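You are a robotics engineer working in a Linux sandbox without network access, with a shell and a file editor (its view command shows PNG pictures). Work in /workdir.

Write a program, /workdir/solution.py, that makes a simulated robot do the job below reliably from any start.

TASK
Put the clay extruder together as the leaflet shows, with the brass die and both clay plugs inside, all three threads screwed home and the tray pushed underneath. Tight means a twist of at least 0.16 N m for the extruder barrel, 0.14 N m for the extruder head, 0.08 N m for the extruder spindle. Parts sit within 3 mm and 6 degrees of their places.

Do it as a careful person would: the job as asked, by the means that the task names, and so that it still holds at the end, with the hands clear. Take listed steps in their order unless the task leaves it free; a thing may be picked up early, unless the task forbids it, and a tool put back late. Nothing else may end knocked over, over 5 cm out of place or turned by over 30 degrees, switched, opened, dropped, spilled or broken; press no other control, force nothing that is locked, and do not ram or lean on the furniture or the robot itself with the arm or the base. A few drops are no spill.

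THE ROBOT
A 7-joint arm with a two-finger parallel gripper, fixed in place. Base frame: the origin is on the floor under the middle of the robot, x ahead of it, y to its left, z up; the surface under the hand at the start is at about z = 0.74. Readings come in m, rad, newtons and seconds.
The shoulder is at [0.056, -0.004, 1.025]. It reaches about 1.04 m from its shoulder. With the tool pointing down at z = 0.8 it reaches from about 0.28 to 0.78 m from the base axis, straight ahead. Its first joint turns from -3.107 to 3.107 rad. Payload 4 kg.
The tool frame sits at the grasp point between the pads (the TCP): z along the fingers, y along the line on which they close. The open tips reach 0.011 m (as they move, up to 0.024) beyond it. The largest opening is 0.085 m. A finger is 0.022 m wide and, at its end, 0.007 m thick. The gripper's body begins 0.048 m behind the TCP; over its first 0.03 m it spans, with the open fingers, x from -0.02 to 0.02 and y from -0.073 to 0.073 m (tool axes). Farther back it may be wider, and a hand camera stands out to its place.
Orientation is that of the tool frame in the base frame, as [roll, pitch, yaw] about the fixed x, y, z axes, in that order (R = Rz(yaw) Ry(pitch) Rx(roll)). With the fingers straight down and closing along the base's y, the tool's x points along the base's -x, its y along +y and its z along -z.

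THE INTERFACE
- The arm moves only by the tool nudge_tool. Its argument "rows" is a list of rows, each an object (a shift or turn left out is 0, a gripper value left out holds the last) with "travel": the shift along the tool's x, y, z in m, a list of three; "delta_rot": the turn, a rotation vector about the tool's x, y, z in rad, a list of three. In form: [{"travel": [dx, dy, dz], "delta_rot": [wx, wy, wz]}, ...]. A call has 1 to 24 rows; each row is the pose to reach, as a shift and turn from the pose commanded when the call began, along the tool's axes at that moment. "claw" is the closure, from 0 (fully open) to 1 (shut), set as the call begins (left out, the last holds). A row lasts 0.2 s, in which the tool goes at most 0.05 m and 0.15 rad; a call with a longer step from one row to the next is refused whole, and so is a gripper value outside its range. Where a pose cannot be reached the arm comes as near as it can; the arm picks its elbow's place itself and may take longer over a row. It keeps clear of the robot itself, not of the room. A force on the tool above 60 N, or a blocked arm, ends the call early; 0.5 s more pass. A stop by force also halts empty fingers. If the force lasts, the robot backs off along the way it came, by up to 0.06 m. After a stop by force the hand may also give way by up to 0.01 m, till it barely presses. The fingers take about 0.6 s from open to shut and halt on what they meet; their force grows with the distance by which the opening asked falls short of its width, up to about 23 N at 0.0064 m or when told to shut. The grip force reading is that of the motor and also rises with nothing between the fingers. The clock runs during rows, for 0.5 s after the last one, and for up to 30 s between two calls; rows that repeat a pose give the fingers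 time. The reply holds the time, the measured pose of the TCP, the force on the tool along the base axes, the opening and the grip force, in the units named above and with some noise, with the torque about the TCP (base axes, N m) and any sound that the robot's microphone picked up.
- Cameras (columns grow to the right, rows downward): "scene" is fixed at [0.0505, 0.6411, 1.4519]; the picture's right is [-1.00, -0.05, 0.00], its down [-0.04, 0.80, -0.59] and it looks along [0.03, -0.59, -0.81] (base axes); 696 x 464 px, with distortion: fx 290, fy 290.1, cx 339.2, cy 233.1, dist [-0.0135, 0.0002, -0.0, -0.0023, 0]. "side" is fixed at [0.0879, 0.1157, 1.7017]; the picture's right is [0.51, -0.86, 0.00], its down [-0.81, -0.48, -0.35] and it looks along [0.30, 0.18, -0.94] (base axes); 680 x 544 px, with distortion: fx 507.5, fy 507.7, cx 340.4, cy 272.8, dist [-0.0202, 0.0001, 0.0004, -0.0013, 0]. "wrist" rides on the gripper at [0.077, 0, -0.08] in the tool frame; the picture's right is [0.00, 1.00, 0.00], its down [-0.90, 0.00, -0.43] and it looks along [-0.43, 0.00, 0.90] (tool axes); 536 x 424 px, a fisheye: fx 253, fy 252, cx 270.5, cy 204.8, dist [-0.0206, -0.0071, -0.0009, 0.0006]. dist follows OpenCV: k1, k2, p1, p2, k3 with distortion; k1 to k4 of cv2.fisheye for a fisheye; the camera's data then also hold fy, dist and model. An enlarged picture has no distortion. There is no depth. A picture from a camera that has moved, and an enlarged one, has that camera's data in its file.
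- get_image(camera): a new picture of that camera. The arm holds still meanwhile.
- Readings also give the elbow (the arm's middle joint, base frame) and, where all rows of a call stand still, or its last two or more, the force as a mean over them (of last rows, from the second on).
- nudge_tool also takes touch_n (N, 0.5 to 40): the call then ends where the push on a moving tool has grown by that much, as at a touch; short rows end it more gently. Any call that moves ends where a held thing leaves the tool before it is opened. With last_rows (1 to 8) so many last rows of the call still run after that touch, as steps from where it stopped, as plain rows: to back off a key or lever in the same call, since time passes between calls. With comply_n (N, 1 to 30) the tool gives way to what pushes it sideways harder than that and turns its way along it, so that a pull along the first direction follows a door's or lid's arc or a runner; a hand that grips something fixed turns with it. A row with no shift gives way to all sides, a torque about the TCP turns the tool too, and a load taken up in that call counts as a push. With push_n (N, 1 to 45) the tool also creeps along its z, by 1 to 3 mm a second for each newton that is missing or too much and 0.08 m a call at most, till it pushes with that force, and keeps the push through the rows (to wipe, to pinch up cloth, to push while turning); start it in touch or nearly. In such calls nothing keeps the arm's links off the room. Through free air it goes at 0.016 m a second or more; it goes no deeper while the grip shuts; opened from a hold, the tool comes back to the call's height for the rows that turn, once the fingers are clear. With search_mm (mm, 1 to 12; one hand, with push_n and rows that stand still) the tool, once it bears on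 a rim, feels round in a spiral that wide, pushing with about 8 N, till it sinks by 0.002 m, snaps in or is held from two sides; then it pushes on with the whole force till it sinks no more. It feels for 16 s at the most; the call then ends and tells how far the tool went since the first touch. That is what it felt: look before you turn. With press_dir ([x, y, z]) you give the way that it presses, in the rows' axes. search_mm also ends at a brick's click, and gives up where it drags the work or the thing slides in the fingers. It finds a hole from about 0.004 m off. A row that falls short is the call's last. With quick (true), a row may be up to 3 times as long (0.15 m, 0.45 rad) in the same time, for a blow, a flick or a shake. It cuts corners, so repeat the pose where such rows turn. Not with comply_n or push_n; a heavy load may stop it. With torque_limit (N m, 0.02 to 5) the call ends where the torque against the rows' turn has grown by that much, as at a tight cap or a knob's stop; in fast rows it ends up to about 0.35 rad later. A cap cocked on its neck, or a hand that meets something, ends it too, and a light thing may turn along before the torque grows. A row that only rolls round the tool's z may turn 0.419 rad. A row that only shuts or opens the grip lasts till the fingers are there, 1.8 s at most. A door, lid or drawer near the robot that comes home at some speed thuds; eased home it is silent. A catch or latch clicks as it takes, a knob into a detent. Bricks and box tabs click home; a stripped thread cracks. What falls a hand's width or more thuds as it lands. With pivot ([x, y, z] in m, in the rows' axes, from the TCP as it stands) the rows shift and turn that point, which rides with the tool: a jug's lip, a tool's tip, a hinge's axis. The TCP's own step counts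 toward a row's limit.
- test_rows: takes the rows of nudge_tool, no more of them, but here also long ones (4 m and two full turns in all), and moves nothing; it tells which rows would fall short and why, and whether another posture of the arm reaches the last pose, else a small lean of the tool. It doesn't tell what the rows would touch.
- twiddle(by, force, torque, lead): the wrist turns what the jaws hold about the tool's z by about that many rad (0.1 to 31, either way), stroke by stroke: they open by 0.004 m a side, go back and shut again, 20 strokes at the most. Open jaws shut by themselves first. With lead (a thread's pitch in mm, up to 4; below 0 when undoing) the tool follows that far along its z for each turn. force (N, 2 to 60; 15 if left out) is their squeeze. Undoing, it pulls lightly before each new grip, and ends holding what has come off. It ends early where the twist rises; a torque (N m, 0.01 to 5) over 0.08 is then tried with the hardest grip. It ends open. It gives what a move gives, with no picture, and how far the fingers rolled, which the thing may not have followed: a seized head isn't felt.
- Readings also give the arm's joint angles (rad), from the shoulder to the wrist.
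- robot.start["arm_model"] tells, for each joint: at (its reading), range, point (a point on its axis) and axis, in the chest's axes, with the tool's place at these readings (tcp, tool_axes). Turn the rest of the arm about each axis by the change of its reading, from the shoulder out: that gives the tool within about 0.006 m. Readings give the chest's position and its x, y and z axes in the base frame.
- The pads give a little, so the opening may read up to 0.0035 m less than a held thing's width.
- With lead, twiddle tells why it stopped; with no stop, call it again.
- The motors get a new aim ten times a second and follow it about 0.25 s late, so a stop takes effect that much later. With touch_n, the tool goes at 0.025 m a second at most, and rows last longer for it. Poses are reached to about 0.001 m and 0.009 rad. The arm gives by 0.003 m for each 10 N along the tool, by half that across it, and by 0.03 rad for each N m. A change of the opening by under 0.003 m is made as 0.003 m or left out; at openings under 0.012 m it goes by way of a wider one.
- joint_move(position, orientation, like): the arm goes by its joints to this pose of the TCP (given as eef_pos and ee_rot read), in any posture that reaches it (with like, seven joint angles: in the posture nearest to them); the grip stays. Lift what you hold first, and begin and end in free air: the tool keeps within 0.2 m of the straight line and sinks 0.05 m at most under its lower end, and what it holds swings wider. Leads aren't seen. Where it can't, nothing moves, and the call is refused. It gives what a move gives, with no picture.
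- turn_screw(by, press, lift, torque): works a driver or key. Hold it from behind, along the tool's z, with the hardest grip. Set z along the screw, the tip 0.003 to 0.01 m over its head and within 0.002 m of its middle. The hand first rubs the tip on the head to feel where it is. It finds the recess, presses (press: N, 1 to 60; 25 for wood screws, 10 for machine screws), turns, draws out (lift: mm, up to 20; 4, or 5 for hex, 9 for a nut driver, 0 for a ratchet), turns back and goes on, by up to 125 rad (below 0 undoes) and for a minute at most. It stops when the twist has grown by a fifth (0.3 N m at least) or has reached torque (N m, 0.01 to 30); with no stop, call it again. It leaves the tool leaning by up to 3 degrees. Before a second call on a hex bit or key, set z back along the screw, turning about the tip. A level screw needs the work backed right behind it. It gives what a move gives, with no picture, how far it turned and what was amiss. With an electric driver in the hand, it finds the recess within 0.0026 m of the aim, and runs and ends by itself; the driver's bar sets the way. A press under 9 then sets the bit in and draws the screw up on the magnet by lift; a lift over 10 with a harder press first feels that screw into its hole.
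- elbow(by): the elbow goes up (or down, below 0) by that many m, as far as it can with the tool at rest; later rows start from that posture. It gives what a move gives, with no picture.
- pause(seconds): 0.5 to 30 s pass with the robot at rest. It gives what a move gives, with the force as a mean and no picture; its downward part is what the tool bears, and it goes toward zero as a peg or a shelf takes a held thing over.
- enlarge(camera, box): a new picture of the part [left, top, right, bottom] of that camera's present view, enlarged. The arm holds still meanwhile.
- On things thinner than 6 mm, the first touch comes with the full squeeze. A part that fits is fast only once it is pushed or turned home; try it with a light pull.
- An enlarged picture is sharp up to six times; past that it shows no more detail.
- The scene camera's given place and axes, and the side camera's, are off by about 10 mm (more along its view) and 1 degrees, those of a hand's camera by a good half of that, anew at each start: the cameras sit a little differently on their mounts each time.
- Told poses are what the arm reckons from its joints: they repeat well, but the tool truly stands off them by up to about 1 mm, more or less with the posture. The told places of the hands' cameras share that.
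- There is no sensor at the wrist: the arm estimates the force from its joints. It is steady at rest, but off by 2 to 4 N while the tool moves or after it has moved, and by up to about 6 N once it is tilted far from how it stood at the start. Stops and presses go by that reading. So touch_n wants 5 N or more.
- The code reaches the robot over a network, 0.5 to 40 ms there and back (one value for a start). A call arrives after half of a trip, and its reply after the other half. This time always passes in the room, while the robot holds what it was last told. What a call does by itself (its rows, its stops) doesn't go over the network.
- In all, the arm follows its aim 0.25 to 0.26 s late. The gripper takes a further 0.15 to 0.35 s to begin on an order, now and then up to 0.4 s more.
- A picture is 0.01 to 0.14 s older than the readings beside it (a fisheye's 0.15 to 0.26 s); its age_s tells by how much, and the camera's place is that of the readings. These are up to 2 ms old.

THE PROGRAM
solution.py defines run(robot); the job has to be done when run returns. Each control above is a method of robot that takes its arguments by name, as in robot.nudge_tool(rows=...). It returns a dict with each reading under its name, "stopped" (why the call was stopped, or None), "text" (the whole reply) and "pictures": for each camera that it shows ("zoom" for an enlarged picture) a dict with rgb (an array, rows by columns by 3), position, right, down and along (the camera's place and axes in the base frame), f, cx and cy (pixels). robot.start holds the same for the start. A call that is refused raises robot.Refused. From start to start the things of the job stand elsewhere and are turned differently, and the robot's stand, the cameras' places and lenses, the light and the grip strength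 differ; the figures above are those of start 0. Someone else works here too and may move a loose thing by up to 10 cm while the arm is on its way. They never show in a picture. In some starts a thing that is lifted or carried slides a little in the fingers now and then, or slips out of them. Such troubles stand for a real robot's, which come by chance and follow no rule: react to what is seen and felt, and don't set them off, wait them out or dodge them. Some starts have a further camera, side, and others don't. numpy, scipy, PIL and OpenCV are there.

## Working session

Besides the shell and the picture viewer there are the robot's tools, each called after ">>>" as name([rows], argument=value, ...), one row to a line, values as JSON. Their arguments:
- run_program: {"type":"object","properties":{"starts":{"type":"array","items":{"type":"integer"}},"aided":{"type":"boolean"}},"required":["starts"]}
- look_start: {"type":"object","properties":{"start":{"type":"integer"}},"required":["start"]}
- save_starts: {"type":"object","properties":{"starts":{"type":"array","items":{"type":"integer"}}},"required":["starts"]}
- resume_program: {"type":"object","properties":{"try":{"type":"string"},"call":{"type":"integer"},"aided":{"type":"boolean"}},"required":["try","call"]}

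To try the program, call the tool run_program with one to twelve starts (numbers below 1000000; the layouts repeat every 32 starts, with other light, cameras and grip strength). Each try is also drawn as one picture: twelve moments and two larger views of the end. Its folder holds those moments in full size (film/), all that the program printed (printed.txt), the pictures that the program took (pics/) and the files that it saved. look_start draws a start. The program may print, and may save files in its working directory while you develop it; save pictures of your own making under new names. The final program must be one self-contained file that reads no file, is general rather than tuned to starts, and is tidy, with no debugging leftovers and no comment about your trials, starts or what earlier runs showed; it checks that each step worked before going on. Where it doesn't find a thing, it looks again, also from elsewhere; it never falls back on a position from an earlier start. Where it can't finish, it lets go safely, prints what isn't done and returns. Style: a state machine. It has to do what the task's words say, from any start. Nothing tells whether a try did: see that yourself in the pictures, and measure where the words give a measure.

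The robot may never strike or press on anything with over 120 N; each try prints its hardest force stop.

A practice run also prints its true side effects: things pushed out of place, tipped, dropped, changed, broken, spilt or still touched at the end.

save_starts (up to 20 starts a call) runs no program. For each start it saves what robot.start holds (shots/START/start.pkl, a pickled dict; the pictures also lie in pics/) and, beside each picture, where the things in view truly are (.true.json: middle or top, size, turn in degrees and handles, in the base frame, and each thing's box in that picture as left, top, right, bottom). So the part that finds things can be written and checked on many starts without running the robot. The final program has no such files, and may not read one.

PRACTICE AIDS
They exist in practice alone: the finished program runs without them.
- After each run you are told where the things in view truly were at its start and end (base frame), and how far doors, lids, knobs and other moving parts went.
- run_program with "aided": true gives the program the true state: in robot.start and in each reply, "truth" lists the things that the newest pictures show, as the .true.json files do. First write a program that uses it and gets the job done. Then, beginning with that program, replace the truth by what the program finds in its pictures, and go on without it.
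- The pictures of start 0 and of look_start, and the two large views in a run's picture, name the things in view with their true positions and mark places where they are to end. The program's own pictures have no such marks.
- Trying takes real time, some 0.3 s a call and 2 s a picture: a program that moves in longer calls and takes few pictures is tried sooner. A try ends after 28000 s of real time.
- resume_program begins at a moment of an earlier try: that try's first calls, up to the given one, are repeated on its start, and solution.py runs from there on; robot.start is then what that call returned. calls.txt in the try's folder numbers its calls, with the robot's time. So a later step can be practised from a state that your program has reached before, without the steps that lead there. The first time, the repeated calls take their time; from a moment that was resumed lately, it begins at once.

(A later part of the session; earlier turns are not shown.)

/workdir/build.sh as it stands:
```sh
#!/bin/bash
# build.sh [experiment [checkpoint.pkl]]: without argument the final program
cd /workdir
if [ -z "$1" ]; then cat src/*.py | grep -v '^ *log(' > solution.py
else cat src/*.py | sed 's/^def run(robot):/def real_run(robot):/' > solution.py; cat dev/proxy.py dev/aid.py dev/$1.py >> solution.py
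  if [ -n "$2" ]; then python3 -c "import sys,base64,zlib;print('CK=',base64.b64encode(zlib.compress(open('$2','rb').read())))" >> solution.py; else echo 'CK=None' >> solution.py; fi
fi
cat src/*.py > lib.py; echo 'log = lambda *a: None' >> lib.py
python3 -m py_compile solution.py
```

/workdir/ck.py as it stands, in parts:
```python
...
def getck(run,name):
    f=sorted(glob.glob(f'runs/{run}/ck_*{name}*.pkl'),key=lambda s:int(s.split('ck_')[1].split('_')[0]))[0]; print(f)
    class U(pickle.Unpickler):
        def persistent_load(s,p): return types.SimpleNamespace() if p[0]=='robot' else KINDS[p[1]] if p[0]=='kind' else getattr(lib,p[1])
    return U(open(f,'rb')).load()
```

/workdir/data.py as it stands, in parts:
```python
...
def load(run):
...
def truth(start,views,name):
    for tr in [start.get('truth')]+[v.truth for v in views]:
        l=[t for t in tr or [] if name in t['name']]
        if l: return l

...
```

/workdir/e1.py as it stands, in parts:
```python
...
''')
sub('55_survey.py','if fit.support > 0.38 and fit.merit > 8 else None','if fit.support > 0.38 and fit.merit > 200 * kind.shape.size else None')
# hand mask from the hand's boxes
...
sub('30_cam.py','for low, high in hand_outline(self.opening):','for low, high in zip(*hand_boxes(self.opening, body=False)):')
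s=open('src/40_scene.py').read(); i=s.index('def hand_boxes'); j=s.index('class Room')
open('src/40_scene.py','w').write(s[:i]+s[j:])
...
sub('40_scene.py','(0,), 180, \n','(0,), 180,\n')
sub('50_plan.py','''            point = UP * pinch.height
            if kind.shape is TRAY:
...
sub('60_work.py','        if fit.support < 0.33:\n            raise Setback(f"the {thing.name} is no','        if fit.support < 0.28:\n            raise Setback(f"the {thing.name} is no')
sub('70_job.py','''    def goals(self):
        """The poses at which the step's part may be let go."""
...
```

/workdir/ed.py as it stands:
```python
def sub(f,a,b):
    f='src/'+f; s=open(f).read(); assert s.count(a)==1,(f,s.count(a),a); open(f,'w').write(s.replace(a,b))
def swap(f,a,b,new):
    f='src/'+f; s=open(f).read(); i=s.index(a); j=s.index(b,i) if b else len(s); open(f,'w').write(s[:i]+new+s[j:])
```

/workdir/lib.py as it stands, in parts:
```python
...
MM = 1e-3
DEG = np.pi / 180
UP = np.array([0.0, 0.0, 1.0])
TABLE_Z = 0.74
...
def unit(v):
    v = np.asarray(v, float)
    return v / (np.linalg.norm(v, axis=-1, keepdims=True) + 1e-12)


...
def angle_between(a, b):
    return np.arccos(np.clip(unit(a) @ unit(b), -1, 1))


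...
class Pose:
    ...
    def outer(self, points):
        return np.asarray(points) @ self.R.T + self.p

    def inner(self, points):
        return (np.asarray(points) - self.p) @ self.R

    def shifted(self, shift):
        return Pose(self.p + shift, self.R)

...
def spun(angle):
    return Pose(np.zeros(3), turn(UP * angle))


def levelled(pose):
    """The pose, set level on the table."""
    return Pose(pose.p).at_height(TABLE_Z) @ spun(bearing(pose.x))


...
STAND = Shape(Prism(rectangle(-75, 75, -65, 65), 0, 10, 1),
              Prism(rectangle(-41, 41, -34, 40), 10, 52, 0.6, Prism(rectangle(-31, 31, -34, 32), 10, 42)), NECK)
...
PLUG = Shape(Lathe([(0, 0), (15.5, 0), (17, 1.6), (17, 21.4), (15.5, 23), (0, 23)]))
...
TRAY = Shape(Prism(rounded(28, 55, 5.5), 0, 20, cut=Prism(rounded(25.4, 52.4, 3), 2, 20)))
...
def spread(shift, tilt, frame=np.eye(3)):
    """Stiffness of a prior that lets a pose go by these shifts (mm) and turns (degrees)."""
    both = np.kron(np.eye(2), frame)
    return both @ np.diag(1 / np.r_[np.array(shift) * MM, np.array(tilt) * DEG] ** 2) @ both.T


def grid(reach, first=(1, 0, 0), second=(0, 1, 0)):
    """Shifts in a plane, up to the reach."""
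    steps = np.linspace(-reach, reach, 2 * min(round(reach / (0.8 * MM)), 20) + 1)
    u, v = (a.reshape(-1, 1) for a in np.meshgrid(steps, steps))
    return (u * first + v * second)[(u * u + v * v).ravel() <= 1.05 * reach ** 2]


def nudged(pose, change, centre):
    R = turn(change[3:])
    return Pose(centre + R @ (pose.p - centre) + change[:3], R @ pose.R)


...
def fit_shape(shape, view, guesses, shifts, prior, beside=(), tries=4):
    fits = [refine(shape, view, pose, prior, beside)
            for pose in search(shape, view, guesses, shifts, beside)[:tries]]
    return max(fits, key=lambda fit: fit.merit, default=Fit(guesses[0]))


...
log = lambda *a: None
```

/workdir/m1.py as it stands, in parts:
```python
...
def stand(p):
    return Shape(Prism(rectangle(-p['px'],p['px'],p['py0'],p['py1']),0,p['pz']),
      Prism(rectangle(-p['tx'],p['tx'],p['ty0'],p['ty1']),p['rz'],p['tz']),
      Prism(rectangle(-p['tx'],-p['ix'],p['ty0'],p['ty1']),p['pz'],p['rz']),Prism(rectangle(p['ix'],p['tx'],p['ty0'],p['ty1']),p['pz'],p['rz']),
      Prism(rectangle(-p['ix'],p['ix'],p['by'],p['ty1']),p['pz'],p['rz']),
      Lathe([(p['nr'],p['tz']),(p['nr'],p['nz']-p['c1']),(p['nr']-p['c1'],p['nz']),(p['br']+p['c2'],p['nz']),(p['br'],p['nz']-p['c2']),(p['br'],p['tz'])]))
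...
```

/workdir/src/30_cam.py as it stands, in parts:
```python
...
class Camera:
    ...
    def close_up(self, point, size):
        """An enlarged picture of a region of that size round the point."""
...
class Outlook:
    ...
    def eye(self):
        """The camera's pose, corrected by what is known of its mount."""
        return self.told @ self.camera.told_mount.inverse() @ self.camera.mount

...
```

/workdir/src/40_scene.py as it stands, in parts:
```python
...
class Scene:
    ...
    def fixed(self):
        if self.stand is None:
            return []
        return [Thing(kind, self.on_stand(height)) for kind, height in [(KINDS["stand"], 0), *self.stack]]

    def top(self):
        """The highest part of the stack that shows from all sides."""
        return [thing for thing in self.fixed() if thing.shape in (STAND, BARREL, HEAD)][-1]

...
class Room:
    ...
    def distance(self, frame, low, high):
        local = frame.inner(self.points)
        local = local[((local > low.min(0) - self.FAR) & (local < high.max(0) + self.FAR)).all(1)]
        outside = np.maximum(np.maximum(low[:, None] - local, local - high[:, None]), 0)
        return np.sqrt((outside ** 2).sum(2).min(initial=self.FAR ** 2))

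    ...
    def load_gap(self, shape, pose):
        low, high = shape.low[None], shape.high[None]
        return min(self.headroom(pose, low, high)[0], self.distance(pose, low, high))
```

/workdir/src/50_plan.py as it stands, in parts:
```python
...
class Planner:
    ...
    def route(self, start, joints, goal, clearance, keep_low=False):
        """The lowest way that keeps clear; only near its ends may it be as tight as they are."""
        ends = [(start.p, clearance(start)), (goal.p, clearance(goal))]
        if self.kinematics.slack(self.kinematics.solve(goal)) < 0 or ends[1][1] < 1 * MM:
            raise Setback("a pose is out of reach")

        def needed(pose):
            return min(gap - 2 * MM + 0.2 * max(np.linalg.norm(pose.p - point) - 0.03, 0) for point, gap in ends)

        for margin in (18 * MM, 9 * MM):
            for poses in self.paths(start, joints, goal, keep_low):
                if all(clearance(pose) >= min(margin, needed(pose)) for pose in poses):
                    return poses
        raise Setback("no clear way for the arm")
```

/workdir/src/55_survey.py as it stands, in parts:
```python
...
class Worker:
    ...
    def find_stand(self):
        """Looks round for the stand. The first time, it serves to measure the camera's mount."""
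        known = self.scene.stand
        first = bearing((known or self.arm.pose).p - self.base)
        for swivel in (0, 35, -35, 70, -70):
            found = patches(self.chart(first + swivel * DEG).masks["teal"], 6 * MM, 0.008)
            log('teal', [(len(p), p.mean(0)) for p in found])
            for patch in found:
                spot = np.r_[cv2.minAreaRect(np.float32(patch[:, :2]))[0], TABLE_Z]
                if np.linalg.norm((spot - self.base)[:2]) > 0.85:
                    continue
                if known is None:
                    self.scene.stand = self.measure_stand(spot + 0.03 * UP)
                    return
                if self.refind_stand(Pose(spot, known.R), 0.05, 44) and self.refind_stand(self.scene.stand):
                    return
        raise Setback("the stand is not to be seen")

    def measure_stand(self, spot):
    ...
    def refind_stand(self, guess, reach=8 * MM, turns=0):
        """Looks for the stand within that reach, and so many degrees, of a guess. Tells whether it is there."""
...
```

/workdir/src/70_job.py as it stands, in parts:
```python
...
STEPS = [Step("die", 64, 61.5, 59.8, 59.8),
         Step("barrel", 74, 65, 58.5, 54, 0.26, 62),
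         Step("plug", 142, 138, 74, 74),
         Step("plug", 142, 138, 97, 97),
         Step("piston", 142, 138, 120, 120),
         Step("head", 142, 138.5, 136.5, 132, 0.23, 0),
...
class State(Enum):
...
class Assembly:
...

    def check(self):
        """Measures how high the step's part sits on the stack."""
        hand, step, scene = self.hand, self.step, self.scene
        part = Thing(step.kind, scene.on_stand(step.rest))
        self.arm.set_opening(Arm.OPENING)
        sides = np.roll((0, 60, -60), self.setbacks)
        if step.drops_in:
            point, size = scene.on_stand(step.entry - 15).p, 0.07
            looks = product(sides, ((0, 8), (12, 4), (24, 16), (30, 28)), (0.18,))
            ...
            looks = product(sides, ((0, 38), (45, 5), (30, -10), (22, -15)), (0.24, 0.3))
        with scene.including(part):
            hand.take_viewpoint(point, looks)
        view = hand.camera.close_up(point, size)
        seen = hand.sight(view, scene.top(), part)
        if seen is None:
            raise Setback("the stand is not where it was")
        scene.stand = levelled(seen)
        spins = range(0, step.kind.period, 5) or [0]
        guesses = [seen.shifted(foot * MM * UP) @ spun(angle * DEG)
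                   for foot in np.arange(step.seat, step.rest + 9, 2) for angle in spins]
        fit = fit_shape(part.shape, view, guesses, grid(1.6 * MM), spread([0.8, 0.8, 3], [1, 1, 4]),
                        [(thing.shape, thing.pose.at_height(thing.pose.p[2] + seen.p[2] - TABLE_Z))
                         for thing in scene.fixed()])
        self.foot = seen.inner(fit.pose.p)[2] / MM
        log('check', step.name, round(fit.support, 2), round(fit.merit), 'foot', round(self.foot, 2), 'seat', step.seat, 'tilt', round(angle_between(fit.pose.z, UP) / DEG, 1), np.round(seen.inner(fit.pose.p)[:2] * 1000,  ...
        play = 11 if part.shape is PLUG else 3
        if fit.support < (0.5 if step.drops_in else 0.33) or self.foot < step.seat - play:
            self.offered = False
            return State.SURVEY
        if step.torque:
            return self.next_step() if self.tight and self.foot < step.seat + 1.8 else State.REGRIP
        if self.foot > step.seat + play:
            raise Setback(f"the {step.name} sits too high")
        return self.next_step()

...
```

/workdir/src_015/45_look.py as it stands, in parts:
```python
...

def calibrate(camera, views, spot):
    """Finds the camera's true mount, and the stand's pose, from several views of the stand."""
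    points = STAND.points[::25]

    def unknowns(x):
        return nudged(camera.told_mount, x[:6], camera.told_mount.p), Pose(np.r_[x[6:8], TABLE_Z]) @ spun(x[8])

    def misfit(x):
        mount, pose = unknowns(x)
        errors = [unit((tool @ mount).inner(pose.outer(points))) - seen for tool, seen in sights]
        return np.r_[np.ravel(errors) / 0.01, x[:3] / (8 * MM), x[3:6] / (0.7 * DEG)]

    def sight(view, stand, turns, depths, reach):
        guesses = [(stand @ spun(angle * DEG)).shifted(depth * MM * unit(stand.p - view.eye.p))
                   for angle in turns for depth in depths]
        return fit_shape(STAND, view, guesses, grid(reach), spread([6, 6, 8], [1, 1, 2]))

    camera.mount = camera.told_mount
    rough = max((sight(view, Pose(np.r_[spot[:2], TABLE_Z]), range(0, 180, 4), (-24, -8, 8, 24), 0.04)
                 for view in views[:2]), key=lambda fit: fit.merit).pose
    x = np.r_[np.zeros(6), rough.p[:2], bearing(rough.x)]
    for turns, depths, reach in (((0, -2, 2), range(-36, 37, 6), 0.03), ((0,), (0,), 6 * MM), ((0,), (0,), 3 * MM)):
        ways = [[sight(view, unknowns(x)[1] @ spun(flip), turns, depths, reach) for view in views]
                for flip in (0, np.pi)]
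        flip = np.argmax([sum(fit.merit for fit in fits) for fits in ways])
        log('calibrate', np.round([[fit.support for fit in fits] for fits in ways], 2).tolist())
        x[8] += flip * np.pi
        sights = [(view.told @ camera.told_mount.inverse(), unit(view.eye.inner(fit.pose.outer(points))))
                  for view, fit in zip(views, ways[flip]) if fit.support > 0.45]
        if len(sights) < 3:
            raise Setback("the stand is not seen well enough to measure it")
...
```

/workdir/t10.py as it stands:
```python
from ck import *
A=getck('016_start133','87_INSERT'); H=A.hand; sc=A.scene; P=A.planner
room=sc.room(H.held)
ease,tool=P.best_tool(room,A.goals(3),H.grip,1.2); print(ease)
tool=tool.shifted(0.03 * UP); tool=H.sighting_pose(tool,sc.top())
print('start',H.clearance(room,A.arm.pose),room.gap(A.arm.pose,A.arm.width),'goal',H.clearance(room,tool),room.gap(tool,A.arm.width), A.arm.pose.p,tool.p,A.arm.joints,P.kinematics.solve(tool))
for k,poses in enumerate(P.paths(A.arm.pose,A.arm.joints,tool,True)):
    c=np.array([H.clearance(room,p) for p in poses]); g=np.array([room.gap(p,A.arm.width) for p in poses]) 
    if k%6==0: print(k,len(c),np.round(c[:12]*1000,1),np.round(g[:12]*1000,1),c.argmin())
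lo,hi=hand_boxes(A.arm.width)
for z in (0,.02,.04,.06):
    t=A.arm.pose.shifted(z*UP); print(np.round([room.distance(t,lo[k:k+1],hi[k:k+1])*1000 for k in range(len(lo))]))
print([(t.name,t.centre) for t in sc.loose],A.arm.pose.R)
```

View /workdir/runs/016_start133/film.png

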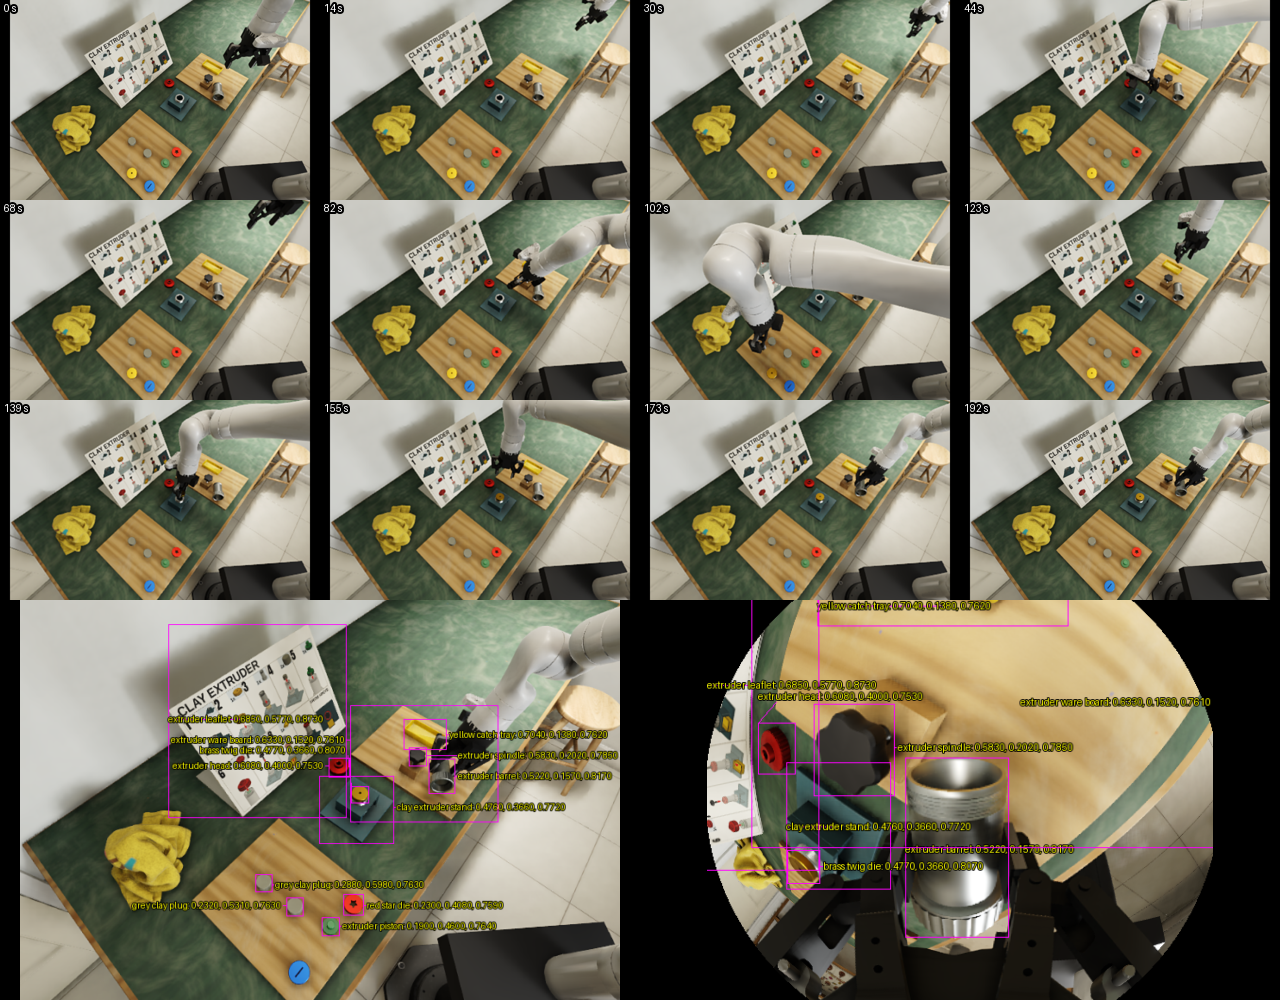

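```bash
cd /workdir && cat > e3.py <<'E'
from ed import *
sub('40_scene.py','''        low, high = shape.low[None], shape.high[None]
        return min(self.headroom(pose, low, high)[0], self.distance(pose, low, high))
''','''        """The load's clearance, as of a box for the tray and a cylinder for the rest."""
        low, high = shape.low[None], shape.high[None]
        headroom = self.headroom(pose, low, high)[0]
        if shape is TRAY:
            return min(headroom, self.distance(pose, low, high))
        x, y, z = pose.inner(self.points).T
        outside = np.hypot(x, y) - shape.high[:2].max(), np.maximum(-z, z - shape.height)
        return min(headroom, self.FAR, np.hypot(*np.maximum(outside, 0)).min())
''')
sub('50_plan.py','for margin in (18 * MM, 9 * MM):','for margin in (18 * MM, 9 * MM, 2 * MM):')
swap('45_look.py','def calibrate(','    camera.mount = camera.told_mount','''def fit_stand(view, stand, turns=range(0, 180, 4), depths=(-24, -8, 8, 24), reach=0.04):
    """The stand's best fit in a view that may be off in any way; turns in degrees, depths in mm."""
    guesses = [(stand @ spun(angle * DEG)).shifted(depth * MM * unit(stand.p - view.eye.p))
               for angle in turns for depth in depths]
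    return fit_shape(STAND, view, guesses, grid(reach), spread([6, 6, 8], [1, 1, 2]))


def calibrate(camera, views, spot):
    """Finds the camera's true mount, and the stand's pose, from several views of the stand."""
    points = STAND.points[::25]

    def unknowns(x):
        return nudged(camera.told_mount, x[:6], camera.told_mount.p), Pose(np.r_[x[6:8], TABLE_Z]) @ spun(x[8])

    def misfit(x):
        mount, pose = unknowns(x)
        errors = [unit((tool @ mount).inner(pose.outer(points))) - seen for tool, seen in sights]
        return np.r_[np.ravel(errors) / 0.01, x[:3] / (8 * MM), x[3:6] / (0.7 * DEG)]

''')
sub('45_look.py','''max((sight(view, Pose(np.r_[spot[:2], TABLE_Z]), range(0, 180, 4), (-24, -8, 8, 24), 0.04)
                 for view in views[:2]), key=lambda fit: fit.merit).pose''','''max((fit_stand(view, levelled(Pose(spot))) for view in views[:2]), key=lambda fit: fit.merit).pose''')
sub('45_look.py','[[sight(view, unk','[[fit_stand(view, unk')
sub('55_survey.py','''                if known is None:
                    self.scene.stand = self.measure_stand(spot + 0.03 * UP)
                    return
                if self.refind_stand(Pose(spot, known.R), 0.05, 44) and self.refind_stand(self.scene.stand):
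                    return
''','''                rough = fit_stand(self.camera.close_up(spot, 0.28), Pose(spot))
                log('rough', round(rough.support, 2), round(rough.merit), rough.pose.p)
                if rough.support < 0.25:
                    continue
                if known is None:
                    self.scene.stand = self.measure_stand(levelled(rough.pose).p + 0.03 * UP)
                    return
                if self.refind_stand(Pose(spot, known.R), 0.05, 44) and self.refind_stand(self.scene.stand):
                    return
''')
swap('70_job.py','        spins = range(0, step.kind.period, 5) or [0]','        if step.torque:\n            return self.next','''        fit = self.fit_on_stack(view, seen, np.arange(step.seat, step.rest + 9, 2))
        least = 0.33
        if step.drops_in:
            least = max(0.62, self.fit_on_stack(view, seen, [step.seat - PLUG.height / MM]).support)
        self.foot = seen.inner(fit.pose.p)[2] / MM
        log('check', step.name, round(fit.support, 2), round(fit.merit), 'foot', round(self.foot, 2), 'seat', step.seat, 'tilt', round(angle_between(fit.pose.z, UP) / DEG, 1), np.round(seen.inner(fit.pose.p)[:2] * 1000, 1), 'least', round(least, 2))
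        play = 11 if part.shape is PLUG else 3
        if fit.support < least or self.foot < step.seat - play:
            self.offered = False
            return State.SURVEY
''')
sub('70_job.py','''    def check(self):''','''    def fit_on_stack(self, view, stand, feet):
        """The best fit of the step's part on the stand's axis, with its foot near one of these heights."""
        kind = self.step.kind
        guesses = [stand.shifted(foot * MM * UP) @ spun(angle * DEG)
                   for foot in feet for angle in range(0, kind.period, 5) or [0]]
        stack = [(thing.shape, thing.pose.shifted(stand.p - self.scene.stand.p)) for thing in self.scene.fixed()
                 if thing.shape is not PLUG]
        return fit_shape(kind.shape, view, guesses, grid(1.6 * MM), spread([0.8, 0.8, 3], [1, 1, 4]), stack)

    def check(self):''')
E
python3 e3.py && ./build.sh full && python3 t10.py | head -3 && cat > t13.py <<'E'
import glob,re,lib
from data import *; from ck import getck
import io,contextlib
for r in sorted(glob.glob('runs/016*')+['runs/015_start142','runs/015_start158']):
    run=r[5:]; start,cam,views=load(run)
    try:
        with contextlib.redirect_stdout(io.StringIO()): A=getck(run,'FETCH_plug')
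    except IndexError: continue
    cam.mount=A.hand.camera.mount; o=[]
    for v in [v for v in views if v.tag in('CHECK plug','CHECK piston')][:4]:
        A.scene.stack=[(s.kind,s.seat) for s in STEPS[:2]]
        seen=A.hand.sight(v,A.scene.top())
        if seen is None: o.append('none'); continue
        A.scene.stand=levelled(seen)
        A.steps=STEPS[4:] if 'piston' in v.tag else STEPS[3:]
        f=A.fit_on_stack(v,seen,np.arange(A.step.seat,A.step.rest+9,2)); g=A.fit_on_stack(v,seen,[A.step.seat-23])
        o.append('%s %.2f@%.0f/%.2f'%(v.tag[6:9],f.support,seen.inner(f.pose.p)[2]*1000,g.support))
    # rough gate
    w=views[1]; t=truth(start,views,'stand')[0]
    print(run,' | '.join(o))
E
python3 t13.py
```

```text
runs/016_start133/ck_87_INSERT_barrel.pkl
1.5299798885804554
start 0.009935289451487712 0.0204192423522875 goal 0.03 0.03 [0.527  0.1523 0.8317] [0.4177 0.5525 0.8929] [ 0.183  0.663  0.065  1.71  -0.442  0.801 -0.072] [ 1.4528  1.5379 -0.      0.5195  1.4029  1.8851 -2.0819]
015_start142 plu 0.62@96/0.93 | plu 0.74@105/0.27 | plu 0.74@105/0.23 | plu 0.73@105/0.25
015_start158 plu 0.52@92/0.90 | plu 0.93@97/0.46 | pis 0.88@122/0.46
016_start132 plu 0.55@96/0.90 | plu 0.48@95/0.92 | plu 0.57@97/0.91 | pis 0.39@124/0.81
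016_start134 plu 0.57@96/0.89 | plu 0.67@105/0.31 | pis 0.80@122/0.49
016_start135 plu 0.52@94/0.90 | plu 0.79@98/0.26 | pis 0.87@122/0.38
016_start136 plu 0.68@93/0.91 | plu 0.89@98/0.28 | pis 0.88@122/0.54
016_start137 plu 0.51@95/0.88 | plu 0.83@98/0.29 | pis 0.88@121/0.47
016_start138 plu 0.52@95/0.90 | plu 0.90@98/0.22 | pis 0.85@122/0.41
016_start139 plu 0.53@94/0.95 | plu 0.81@99/0.28 | pis 0.87@121/0.44
016_start140 plu 0.60@91/0.94 | plu 0.82@98/0.18 | pis 0.86@122/0.45
016_start141 plu 0.59@94/0.82 | plu 0.95@98/0.20 | pis 0.86@121/0.44
016_start144 plu 0.45@90/0.88 | plu 0.86@98/0.14 | pis 0.89@122/0.42
016_start157 plu 0.53@90/0.90 | plu 0.89@97/0.23 | pis 0.85@121/0.46
```

```bash
cd /workdir && python3 -c "
from ed import *
sub('70_job.py','max(0.62,','max(0.6,')" && ./build.sh full
```

```text
(no output)
```

>>> run_program(starts=[133,145,146,147,148,150,151,153,154,155,156,159], aided=true)

```text
start 133: the program ran to its end; ended at 678 s after 277 calls; force stops 0; side effects: none; picture: runs/017_start133/film.png
truly, at the start (base frame, m): clay extruder stand middle [0.476, 0.366, 0.772], turned -42.0 degrees; brass twig die middle [0.159, 0.595, 0.759], turned 109.0 degrees; grey clay plug middle [0.288, 0.598, 0.763], turned 169.0 degrees; grey clay plug middle [0.232, 0.531, 0.763], turned 136.0 degrees; extruder piston middle [0.19, 0.46, 0.764], turned -98.0 degrees; yellow catch tray middle [0.704, 0.138, 0.762], turned -45.0 degrees; extruder barrel middle [0.522, 0.157, 0.777], turned -14.0 degrees; extruder head middle [0.608, 0.4, 0.753], turned -61.0 degrees; extruder spindle middle [0.583, 0.202, 0.785], turned -45.0 degrees; extruder ware board middle [0.633, 0.152, 0.761], turned -45.0 degrees; red star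 die middle [0.23, 0.408, 0.759], turned -44.0 degrees
truly, at the end (base frame, m): clay extruder stand middle [0.476, 0.366, 0.772], turned -42.0 degrees; brass twig die middle [0.477, 0.365, 0.807], turned 81.0 degrees; grey clay plug middle [0.477, 0.365, 0.848], turned 144.0 degrees; grey clay plug middle [0.477, 0.366, 0.825], turned 101.0 degrees; extruder piston middle [0.476, 0.366, 0.872], turned -151.0 degrees; yellow catch tray middle [0.462, 0.349, 0.761], turned -42.0 degrees; extruder barrel middle [0.476, 0.366, 0.838], turned 140.0 degrees; extruder head middle [0.476, 0.366, 0.885], turned 17.0 degrees; extruder spindle middle [0.476, 0.366, 0.918], turned 19.0 degrees; red star die middle [0.23, 0.408, 0.759], turned -44.0 degrees; extruder ware board middle [0.633, 0.152, 0.761], turned -45.0 degrees; die ware board middle [0.246, 0.546, 0.746], turned -44.0 degrees
The extruder is assembled.

start 145: the program ran to its end; ended at 724 s after 293 calls; force stops 0; side effects: none; picture: runs/017_start145/film.png
truly, at the start (base frame, m): clay extruder stand middle [0.436, 0.42, 0.772], turned -56.0 degrees; brass twig die middle [0.282, 0.542, 0.759], turned -93.0 degrees; grey clay plug middle [0.172, 0.368, 0.751], turned 89.0 degrees; grey clay plug middle [0.19, 0.572, 0.763], turned 138.0 degrees; extruder piston middle [0.301, 0.641, 0.764], turned 2.0 degrees; yellow catch tray middle [0.667, 0.166, 0.762], turned -46.0 degrees; extruder barrel middle [0.388, 0.275, 0.766], turned 114.0 degrees; extruder head middle [0.465, 0.07, 0.761], turned -120.0 degrees; extruder spindle middle [0.548, 0.232, 0.785], turned -46.0 degrees; red star die middle [0.193, 0.448, 0.759], turned -42.0 degrees; blue ribbon die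 middle [0.067, 0.562, 0.759], turned -42.0 degrees; die ware board middle [0.204, 0.586, 0.746], turned -42.0 degrees
truly, at the end (base frame, m): clay extruder stand middle [0.436, 0.42, 0.772], turned -56.0 degrees; brass twig die middle [0.436, 0.419, 0.807], turned -107.0 degrees; grey clay plug middle [0.435, 0.419, 0.848], turned 73.0 degrees; grey clay plug middle [0.435, 0.419, 0.825], turned 104.0 degrees; extruder piston middle [0.436, 0.42, 0.872], turned -27.0 degrees; yellow catch tray middle [0.417, 0.406, 0.761], turned -56.0 degrees; extruder barrel middle [0.436, 0.42, 0.838], turned -63.0 degrees; extruder head middle [0.436, 0.42, 0.885], turned 166.0 degrees; extruder spindle middle [0.436, 0.42, 0.918], turned 30.0 degrees; red star die middle [0.193, 0.448, 0.759], turned -42.0 degrees; die ware board middle [0.204, 0.586, 0.746], turned -42.0 degrees; extruder ware board middle [0.597, 0.181, 0.761], turned -46.0 degrees
The extruder is assembled.

start 146: the program ran to its end; ended at 33 s after 24 calls; force stops 0; side effects: none; picture: runs/017_start146/film.png
truly, at the start (base frame, m): clay extruder stand middle [0.448, 0.344, 0.772], turned -40.0 degrees; brass twig die middle [0.301, 0.371, 0.747], turned -134.0 degrees; grey clay plug middle [0.326, 0.469, 0.763], turned -178.0 degrees; grey clay plug middle [0.194, 0.491, 0.763], turned 135.0 degrees; extruder piston middle [0.28, 0.3, 0.752], turned 45.0 degrees; yellow catch tray middle [0.658, 0.102, 0.762], turned -44.0 degrees; extruder barrel middle [0.591, 0.217, 0.777], turned -115.0 degrees; extruder head middle [0.522, 0.03, 0.765], turned 24.0 degrees; extruder spindle middle [0.537, 0.165, 0.785], turned -44.0 degrees; extruder ware board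 middle [0.587, 0.116, 0.761], turned -44.0 degrees
truly, at the end (base frame, m): clay extruder stand middle [0.448, 0.344, 0.772], turned -40.0 degrees; brass twig die middle [0.301, 0.371, 0.747], turned -134.0 degrees; grey clay plug middle [0.326, 0.469, 0.763], turned -178.0 degrees; grey clay plug middle [0.194, 0.491, 0.763], turned 135.0 degrees; extruder piston middle [0.28, 0.3, 0.752], turned 45.0 degrees; yellow catch tray middle [0.658, 0.102, 0.762], turned -44.0 degrees; extruder barrel middle [0.591, 0.217, 0.777], turned -115.0 degrees; extruder head middle [0.522, 0.03, 0.765], turned 24.0 degrees; extruder spindle middle [0.537, 0.165, 0.785], turned -44.0 degrees; extruder ware board middle [0.587, 0.116, 0.761], turned -44.0 degrees
survey: no clear way for the arm
survey: no clear way for the arm
survey: no clear way for the arm
survey: no clear way for the arm
survey: no clear way for the arm
survey: no clear way for the arm
survey: no clear way for the arm
survey: no clear way for the arm
survey: no clear way for the arm
survey: no clear way for the arm
survey: no clear way for the arm
finish: no clear way for the arm
Not done: die, barrel, plug, plug, piston, head, spindle, tray

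start 147: the program ran to its end; ended at 697 s after 284 calls; force stops 0; side effects: none; picture: runs/017_start147/film.png
truly, at the start (base frame, m): clay extruder stand middle [0.515, 0.424, 0.772], turned -49.0 degrees; brass twig die middle [0.332, 0.626, 0.759], turned -35.0 degrees; grey clay plug middle [0.225, 0.508, 0.763], turned -31.0 degrees; grey clay plug middle [0.27, 0.567, 0.763], turned 136.0 degrees; extruder piston middle [0.387, 0.255, 0.752], turned 137.0 degrees; yellow catch tray middle [0.734, 0.18, 0.762], turned -44.0 degrees; extruder barrel middle [0.621, 0.025, 0.777], turned 127.0 degrees; extruder head middle [0.531, 0.208, 0.765], turned -100.0 degrees; extruder spindle middle [0.613, 0.241, 0.785], turned -44.0 degrees; red star die middle [0.269, 0.443, 0.759], turned -44.0 degrees; die ware board middle [0.284, 0.581, 0.746], turned -44.0 degrees; blue ribbon die middle [0.147, 0.561, 0.759], turned -44.0 degrees
truly, at the end (base frame, m): clay extruder stand middle [0.515, 0.424, 0.772], turned -49.0 degrees; brass twig die middle [0.515, 0.424, 0.807], turned -55.0 degrees; grey clay plug middle [0.514, 0.425, 0.825], turned -56.0 degrees; grey clay plug middle [0.514, 0.425, 0.848], turned 94.0 degrees; extruder piston middle [0.515, 0.424, 0.872], turned 132.0 degrees; yellow catch tray middle [0.498, 0.41, 0.761], turned 131.0 degrees; extruder barrel middle [0.515, 0.424, 0.838], turned -78.0 degrees; extruder head middle [0.515, 0.424, 0.885], turned -32.0 degrees; extruder spindle middle [0.515, 0.424, 0.918], turned -19.0 degrees; red star die middle [0.269, 0.443, 0.759], turned -44.0 degrees; die ware board middle [0.284, 0.581, 0.746], turned -44.0 degrees; extruder ware board middle [0.663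, 0.193, 0.761], turned -44.0 degrees
The extruder is assembled.

start 148: the program ran to its end; ended at 663 s after 260 calls; force stops 0; side effects: none; picture: runs/017_start148/film.png
truly, at the start (base frame, m): clay extruder stand middle [0.525, 0.389, 0.772], turned -41.0 degrees; brass twig die middle [0.542, 0.533, 0.747], turned 54.0 degrees; grey clay plug middle [0.375, 0.408, 0.757], turned 125.0 degrees; grey clay plug middle [0.292, 0.541, 0.763], turned 139.0 degrees; extruder piston middle [0.387, 0.567, 0.764], turned 124.0 degrees; yellow catch tray middle [0.774, 0.138, 0.762], turned -45.0 degrees; extruder barrel middle [0.612, 0.327, 0.765], turned 116.0 degrees; extruder head middle [0.623, 0.064, 0.765], turned 5.0 degrees; extruder spindle middle [0.654, 0.202, 0.785], turned -45.0 degrees; extruder ware board middle [0.704, 0.152, 0.761], turned -45.0 degrees
truly, at the end (base frame, m): clay extruder stand middle [0.525, 0.389, 0.772], turned -41.0 degrees; brass twig die middle [0.524, 0.389, 0.807], turned 27.0 degrees; grey clay plug middle [0.526, 0.39, 0.848], turned -154.0 degrees; grey clay plug middle [0.524, 0.39, 0.825], turned 108.0 degrees; extruder piston middle [0.525, 0.389, 0.872], turned 99.0 degrees; yellow catch tray middle [0.512, 0.371, 0.761], turned -41.0 degrees; extruder barrel middle [0.525, 0.389, 0.838], turned 38.0 degrees; extruder head middle [0.525, 0.389, 0.885], turned 141.0 degrees; extruder spindle middle [0.525, 0.389, 0.918], turned 18.0 degrees; red star die middle [0.298, 0.417, 0.759], turned -41.0 degrees; die ware board middle [0.305, 0.556, 0.746], turned -41.0 degrees
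The extruder is assembled.

start 150: the program ran to its end; ended at 791 s after 323 calls; force stops 0; side effects: none; picture: runs/017_start150/film.png
truly, at the start (base frame, m): clay extruder stand middle [0.56, 0.384, 0.772], turned -27.0 degrees; brass twig die middle [0.408, 0.354, 0.747], turned 36.0 degrees; grey clay plug middle [0.494, 0.522, 0.757], turned -101.0 degrees; grey clay plug middle [0.299, 0.534, 0.763], turned 136.0 degrees; extruder piston middle [0.329, 0.63, 0.764], turned 79.0 degrees; yellow catch tray middle [0.766, 0.118, 0.762], turned -47.0 degrees; extruder barrel middle [0.816, 0.205, 0.777], turned 134.0 degrees; extruder head middle [0.458, 0.221, 0.753], turned 86.0 degrees; extruder spindle middle [0.648, 0.186, 0.785], turned -47.0 degrees; red star die middle [0.298, 0.411, 0.759], turned -44.0 degrees; die ware board middle [0.313, 0.549, 0.746], turned -44.0 degrees; extruder ware board middle [0.696, 0.135, 0.761], turned -47.0 degrees; blue ribbon die middle [0.175, 0.528, 0.759], turned -44.0 degrees; extruder leaflet middle [0.729, 0.576, 0.873], turned -42.0 degrees
truly, at the end (base frame, m): clay extruder stand middle [0.56, 0.384, 0.772], turned -28.0 degrees; brass twig die middle [0.56, 0.384, 0.807], turned 21.0 degrees; grey clay plug middle [0.559, 0.383, 0.825], turned -62.0 degrees; grey clay plug middle [0.559, 0.384, 0.848], turned 110.0 degrees; extruder piston middle [0.559, 0.384, 0.872], turned 48.0 degrees; yellow catch tray middle [0.55, 0.364, 0.761], turned -27.0 degrees; extruder barrel middle [0.56, 0.384, 0.838], turned -10.0 degrees; extruder head middle [0.56, 0.384, 0.885], turned 147.0 degrees; extruder spindle middle [0.56, 0.384, 0.918], turned -29.0 degrees; red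 star die middle [0.298, 0.411, 0.759], turned -44.0 degrees; extruder ware board middle [0.696, 0.134, 0.761], turned -47.0 degrees
insert: the die slipped out of the fingers
insert: the spindle did not go in
The extruder is assembled.

start 151: the program ran to its end; ended at 860 s after 388 calls; force stops 0; side effects: none; picture: runs/017_start151/film.png
truly, at the start (base frame, m): clay extruder stand middle [0.562, 0.3, 0.772], turned -33.0 degrees; brass twig die middle [0.444, 0.171, 0.747], turned 78.0 degrees; grey clay plug middle [0.514, 0.438, 0.751], turned -96.0 degrees; grey clay plug middle [0.289, 0.466, 0.763], turned 134.0 degrees; extruder piston middle [0.353, 0.518, 0.764], turned 146.0 degrees; yellow catch tray middle [0.758, 0.058, 0.762], turned -46.0 degrees; extruder barrel middle [0.648, -0.001, 0.777], turned -145.0 degrees; extruder head middle [0.793, -0.041, 0.76], turned 107.0 degrees; extruder spindle middle [0.639, 0.124, 0.785], turned -46.0 degrees; extruder ware board middle [0.687, 0.074, 0.761], turned -46.0 degrees
truly, at the end (base frame, m): clay extruder stand middle [0.562, 0.3, 0.772], turned -33.0 degrees; brass twig die middle [0.563, 0.3, 0.807], turned 25.0 degrees; grey clay plug middle [0.561, 0.3, 0.825], turned -138.0 degrees; grey clay plug middle [0.562, 0.301, 0.848], turned 113.0 degrees; extruder piston middle [0.562, 0.3, 0.872], turned 117.0 degrees; yellow catch tray middle [0.55, 0.279, 0.761], turned 147.0 degrees; extruder barrel middle [0.562, 0.3, 0.838], turned -69.0 degrees; extruder head middle [0.562, 0.3, 0.885], turned -168.0 degrees; extruder spindle middle [0.562, 0.3, 0.918], turned 74.0 degrees; red star die middle [0.283, 0.342, 0.759], turned -46.0 degrees; extruder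 ware board middle [0.687, 0.074, 0.761], turned -46.0 degrees
insert: the arm was stopped on its way: stopped in row 6: the held thing left the tool; the commanded pose is now the measured one
fetch: the fingers did not close on the piston as they should
The extruder is assembled.

start 153: the program ran to its end; ended at 731 s after 307 calls; force stops 0; side effects: none; picture: runs/017_start153/film.png
truly, at the start (base frame, m): clay extruder stand middle [0.545, 0.369, 0.772], turned -34.0 degrees; brass twig die middle [0.189, 0.43, 0.747], turned -60.0 degrees; grey clay plug middle [0.422, 0.497, 0.763], turned -25.0 degrees; grey clay plug middle [0.322, 0.524, 0.763], turned 130.0 degrees; extruder piston middle [0.478, 0.547, 0.764], turned 110.0 degrees; yellow catch tray middle [0.755, 0.124, 0.762], turned -47.0 degrees; extruder barrel middle [0.505, 0.125, 0.777], turned -72.0 degrees; extruder head middle [0.7, 0.226, 0.765], turned -29.0 degrees; extruder spindle middle [0.637, 0.191, 0.785], turned -47.0 degrees; red star die middle [0.308, 0.401, 0.759], turned -50.0 degrees; extruder ware board middle [0.685, 0.14, 0.761], turned -47.0 degrees
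truly, at the end (base frame, m): clay extruder stand middle [0.546, 0.369, 0.772], turned -34.0 degrees; brass twig die middle [0.546, 0.369, 0.807], turned -64.0 degrees; grey clay plug middle [0.545, 0.368, 0.848], turned -37.0 degrees; grey clay plug middle [0.546, 0.37, 0.825], turned 119.0 degrees; extruder piston middle [0.545, 0.369, 0.872], turned 114.0 degrees; yellow catch tray middle [0.533, 0.351, 0.761], turned -34.0 degrees; extruder barrel middle [0.546, 0.369, 0.838], turned -76.0 degrees; extruder head middle [0.546, 0.369, 0.885], turned 88.0 degrees; extruder spindle middle [0.546, 0.369, 0.918], turned 27.0 degrees; red star die middle [0.308, 0.401, 0.759], turned -50.0 degrees; extruder ware board middle [0.685, 0.14, 0.761], turned -47.0 degrees; die ware board middle [0.337, 0.537, 0.746], turned -50.0 degrees
fetch: the fingers did not close on the plug as they should
The extruder is assembled.

start 154: the program ran to its end; ended at 827 s after 361 calls; force stops 0; side effects: none; picture: runs/017_start154/film.png
truly, at the start (base frame, m): clay extruder stand middle [0.464, 0.426, 0.772], turned -30.0 degrees; brass twig die middle [0.308, 0.671, 0.759], turned 147.0 degrees; grey clay plug middle [0.336, 0.349, 0.751], turned 19.0 degrees; grey clay plug middle [0.237, 0.612, 0.763], turned 125.0 degrees; extruder piston middle [0.432, 0.631, 0.764], turned -10.0 degrees; yellow catch tray middle [0.693, 0.195, 0.762], turned -46.0 degrees; extruder barrel middle [0.409, 0.347, 0.766], turned -98.0 degrees; extruder head middle [0.566, 0.07, 0.765], turned -166.0 degrees; extruder spindle middle [0.574, 0.261, 0.785], turned -46.0 degrees; red star die middle [0.211, 0.491, 0.759], turned -55.0 degrees; blue ribbon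 die middle [0.115, 0.631, 0.759], turned -55.0 degrees; die ware board middle [0.254, 0.624, 0.746], turned -55.0 degrees
truly, at the end (base frame, m): clay extruder stand middle [0.464, 0.426, 0.772], turned -30.0 degrees; brass twig die middle [0.464, 0.426, 0.807], turned 118.0 degrees; grey clay plug middle [0.464, 0.425, 0.825], turned 14.0 degrees; grey clay plug middle [0.463, 0.426, 0.848], turned 92.0 degrees; extruder piston middle [0.464, 0.426, 0.872], turned -30.0 degrees; yellow catch tray middle [0.454, 0.406, 0.761], turned -30.0 degrees; extruder barrel middle [0.464, 0.426, 0.838], turned -16.0 degrees; extruder head middle [0.464, 0.426, 0.885], turned -2.0 degrees; extruder spindle middle [0.464, 0.426, 0.918], turned 31.0 degrees; red star die middle [0.211, 0.491, 0.759], turned -55.0 degrees; extruder ware board middle [0.623, 0.211, 0.761], turned -46.0 degrees
fetch: the fingers did not close on the piston as they should
The extruder is assembled.

start 155: the program ran to its end; ended at 692 s after 278 calls; force stops 0; side effects: none; picture: runs/017_start155/film.png
truly, at the start (base frame, m): clay extruder stand middle [0.454, 0.348, 0.772], turned -70.0 degrees; brass twig die middle [0.205, 0.291, 0.75], turned -68.0 degrees; grey clay plug middle [0.139, 0.516, 0.763], turned 133.0 degrees; grey clay plug middle [0.201, 0.5, 0.763], turned 136.0 degrees; extruder piston middle [0.053, 0.421, 0.752], turned -75.0 degrees; yellow catch tray middle [0.668, 0.103, 0.762], turned -45.0 degrees; extruder barrel middle [0.414, 0.142, 0.772], turned 157.0 degrees; extruder head middle [0.542, 0.042, 0.765], turned -122.0 degrees; extruder spindle middle [0.548, 0.166, 0.785], turned -45.0 degrees; red star die middle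 [0.201, 0.376, 0.759], turned -44.0 degrees; blue ribbon die middle [0.078, 0.493, 0.759], turned -44.0 degrees; die ware board middle [0.215, 0.515, 0.746], turned -44.0 degrees
truly, at the end (base frame, m): clay extruder stand middle [0.454, 0.348, 0.772], turned -70.0 degrees; brass twig die middle [0.455, 0.349, 0.807], turned 0.0 degrees; grey clay plug middle [0.454, 0.349, 0.848], turned 126.0 degrees; grey clay plug middle [0.455, 0.348, 0.825], turned 162.0 degrees; extruder piston middle [0.455, 0.348, 0.872], turned -86.0 degrees; yellow catch tray middle [0.433, 0.341, 0.761], turned -70.0 degrees; extruder barrel middle [0.454, 0.348, 0.838], turned -40.0 degrees; extruder head middle [0.454, 0.348, 0.885], turned -13.0 degrees; extruder spindle middle [0.454, 0.348, 0.918], turned 20.0 degrees; red star die middle [0.201, 0.376, 0.759], turned -44.0 degrees; die ware board middle [0.215, 0.515, 0.746], turned -44.0 degrees; extruder ware board middle [0.598, 0.117, 0.761], turned -45.0 degrees
The extruder is assembled.

start 156: the program ran to its end; ended at 815 s after 339 calls; force stops 0; side effects: none; picture: runs/017_start156/film.png
truly, at the start (base frame, m): clay extruder stand middle [0.509, 0.363, 0.772], turned -47.0 degrees; brass twig die middle [0.364, 0.196, 0.747], turned -92.0 degrees; grey clay plug middle [0.354, 0.337, 0.751], turned -99.0 degrees; grey clay plug middle [0.265, 0.52, 0.763], turned 130.0 degrees; extruder piston middle [0.397, 0.586, 0.764], turned 148.0 degrees; yellow catch tray middle [0.731, 0.088, 0.762], turned -47.0 degrees; extruder barrel middle [0.453, 0.204, 0.766], turned 58.0 degrees; extruder head middle [0.574, 0.226, 0.761], turned 45.0 degrees; extruder spindle middle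 [0.612, 0.155, 0.785], turned -47.0 degrees; red star die middle [0.251, 0.397, 0.759], turned -50.0 degrees; die ware board middle [0.28, 0.533, 0.746], turned -50.0 degrees; blue ribbon die middle [0.141, 0.527, 0.759], turned -50.0 degrees
truly, at the end (base frame, m): clay extruder stand middle [0.51, 0.369, 0.772], turned -51.0 degrees; brass twig die middle [0.509, 0.369, 0.807], turned -84.0 degrees; grey clay plug middle [0.508, 0.369, 0.848], turned -112.0 degrees; grey clay plug middle [0.509, 0.37, 0.825], turned 103.0 degrees; extruder piston middle [0.509, 0.37, 0.872], turned 125.0 degrees; yellow catch tray middle [0.492, 0.356, 0.761], turned 129.0 degrees; extruder barrel middle [0.51, 0.369, 0.838], turned -61.0 degrees; extruder head middle [0.51, 0.369, 0.885], turned -171.0 degrees; extruder spindle middle [0.51, 0.369, 0.918], turned 21.0 degrees; red star die middle [0.251, 0.397, 0.759], turned -50.0 degrees; die ware board middle [0.28, 0.533, 0.746], turned -50.0 degrees; extruder ware board middle [0.66, 0.104, 0.761], turned -47.0 degrees
fetch: the fingers did not close on the tray as they should
The extruder is assembled.

start 159: the program ran to its end; ended at 893 s after 359 calls; force stops 0; side effects: none; picture: runs/017_start159/film.png
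truly, at the start (base frame, m): clay extruder stand middle [0.498, 0.471, 0.772], turned -33.0 degrees; brass twig die middle [0.411, 0.682, 0.759], turned 23.0 degrees; grey clay plug middle [0.417, 0.592, 0.751], turned -92.0 degrees; grey clay plug middle [0.268, 0.654, 0.763], turned 139.0 degrees; extruder piston middle [0.27, 0.454, 0.76], turned -43.0 degrees; yellow catch tray middle [0.732, 0.241, 0.762], turned -42.0 degrees; extruder barrel middle [0.689, 0.132, 0.777], turned -56.0 degrees; extruder head middle [0.626, 0.07, 0.765], turned 72.0 degrees; extruder spindle middle [0.608, 0.298, 0.785], turned -42.0 degrees; blue ribbon die middle [0.145, 0.642, 0.759], turned -41.0 degrees; red star die middle [0.273, 0.53, 0.759], turned -41.0 degrees; die ware board middle [0.281, 0.669, 0.746], turned -41.0 degrees
truly, at the end (base frame, m): clay extruder stand middle [0.498, 0.471, 0.772], turned -33.0 degrees; brass twig die middle [0.497, 0.472, 0.807], turned 7.0 degrees; grey clay plug middle [0.498, 0.472, 0.825], turned 173.0 degrees; grey clay plug middle [0.497, 0.47, 0.848], turned 92.0 degrees; extruder piston middle [0.497, 0.471, 0.872], turned -170.0 degrees; yellow catch tray middle [0.486, 0.452, 0.761], turned -33.0 degrees; extruder barrel middle [0.498, 0.471, 0.838], turned -62.0 degrees; extruder head middle [0.498, 0.471, 0.885], turned -175.0 degrees; extruder spindle middle [0.498, 0.471, 0.918], turned -20.0 degrees; red star die middle [0.273, 0.53, 0.759], turned -41.0 degrees; extruder ware board middle [0.66, 0.252, 0.761], turned -42.0 degrees
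fetch: the fingers met something on their way to the barrel
The extruder is assembled.
```

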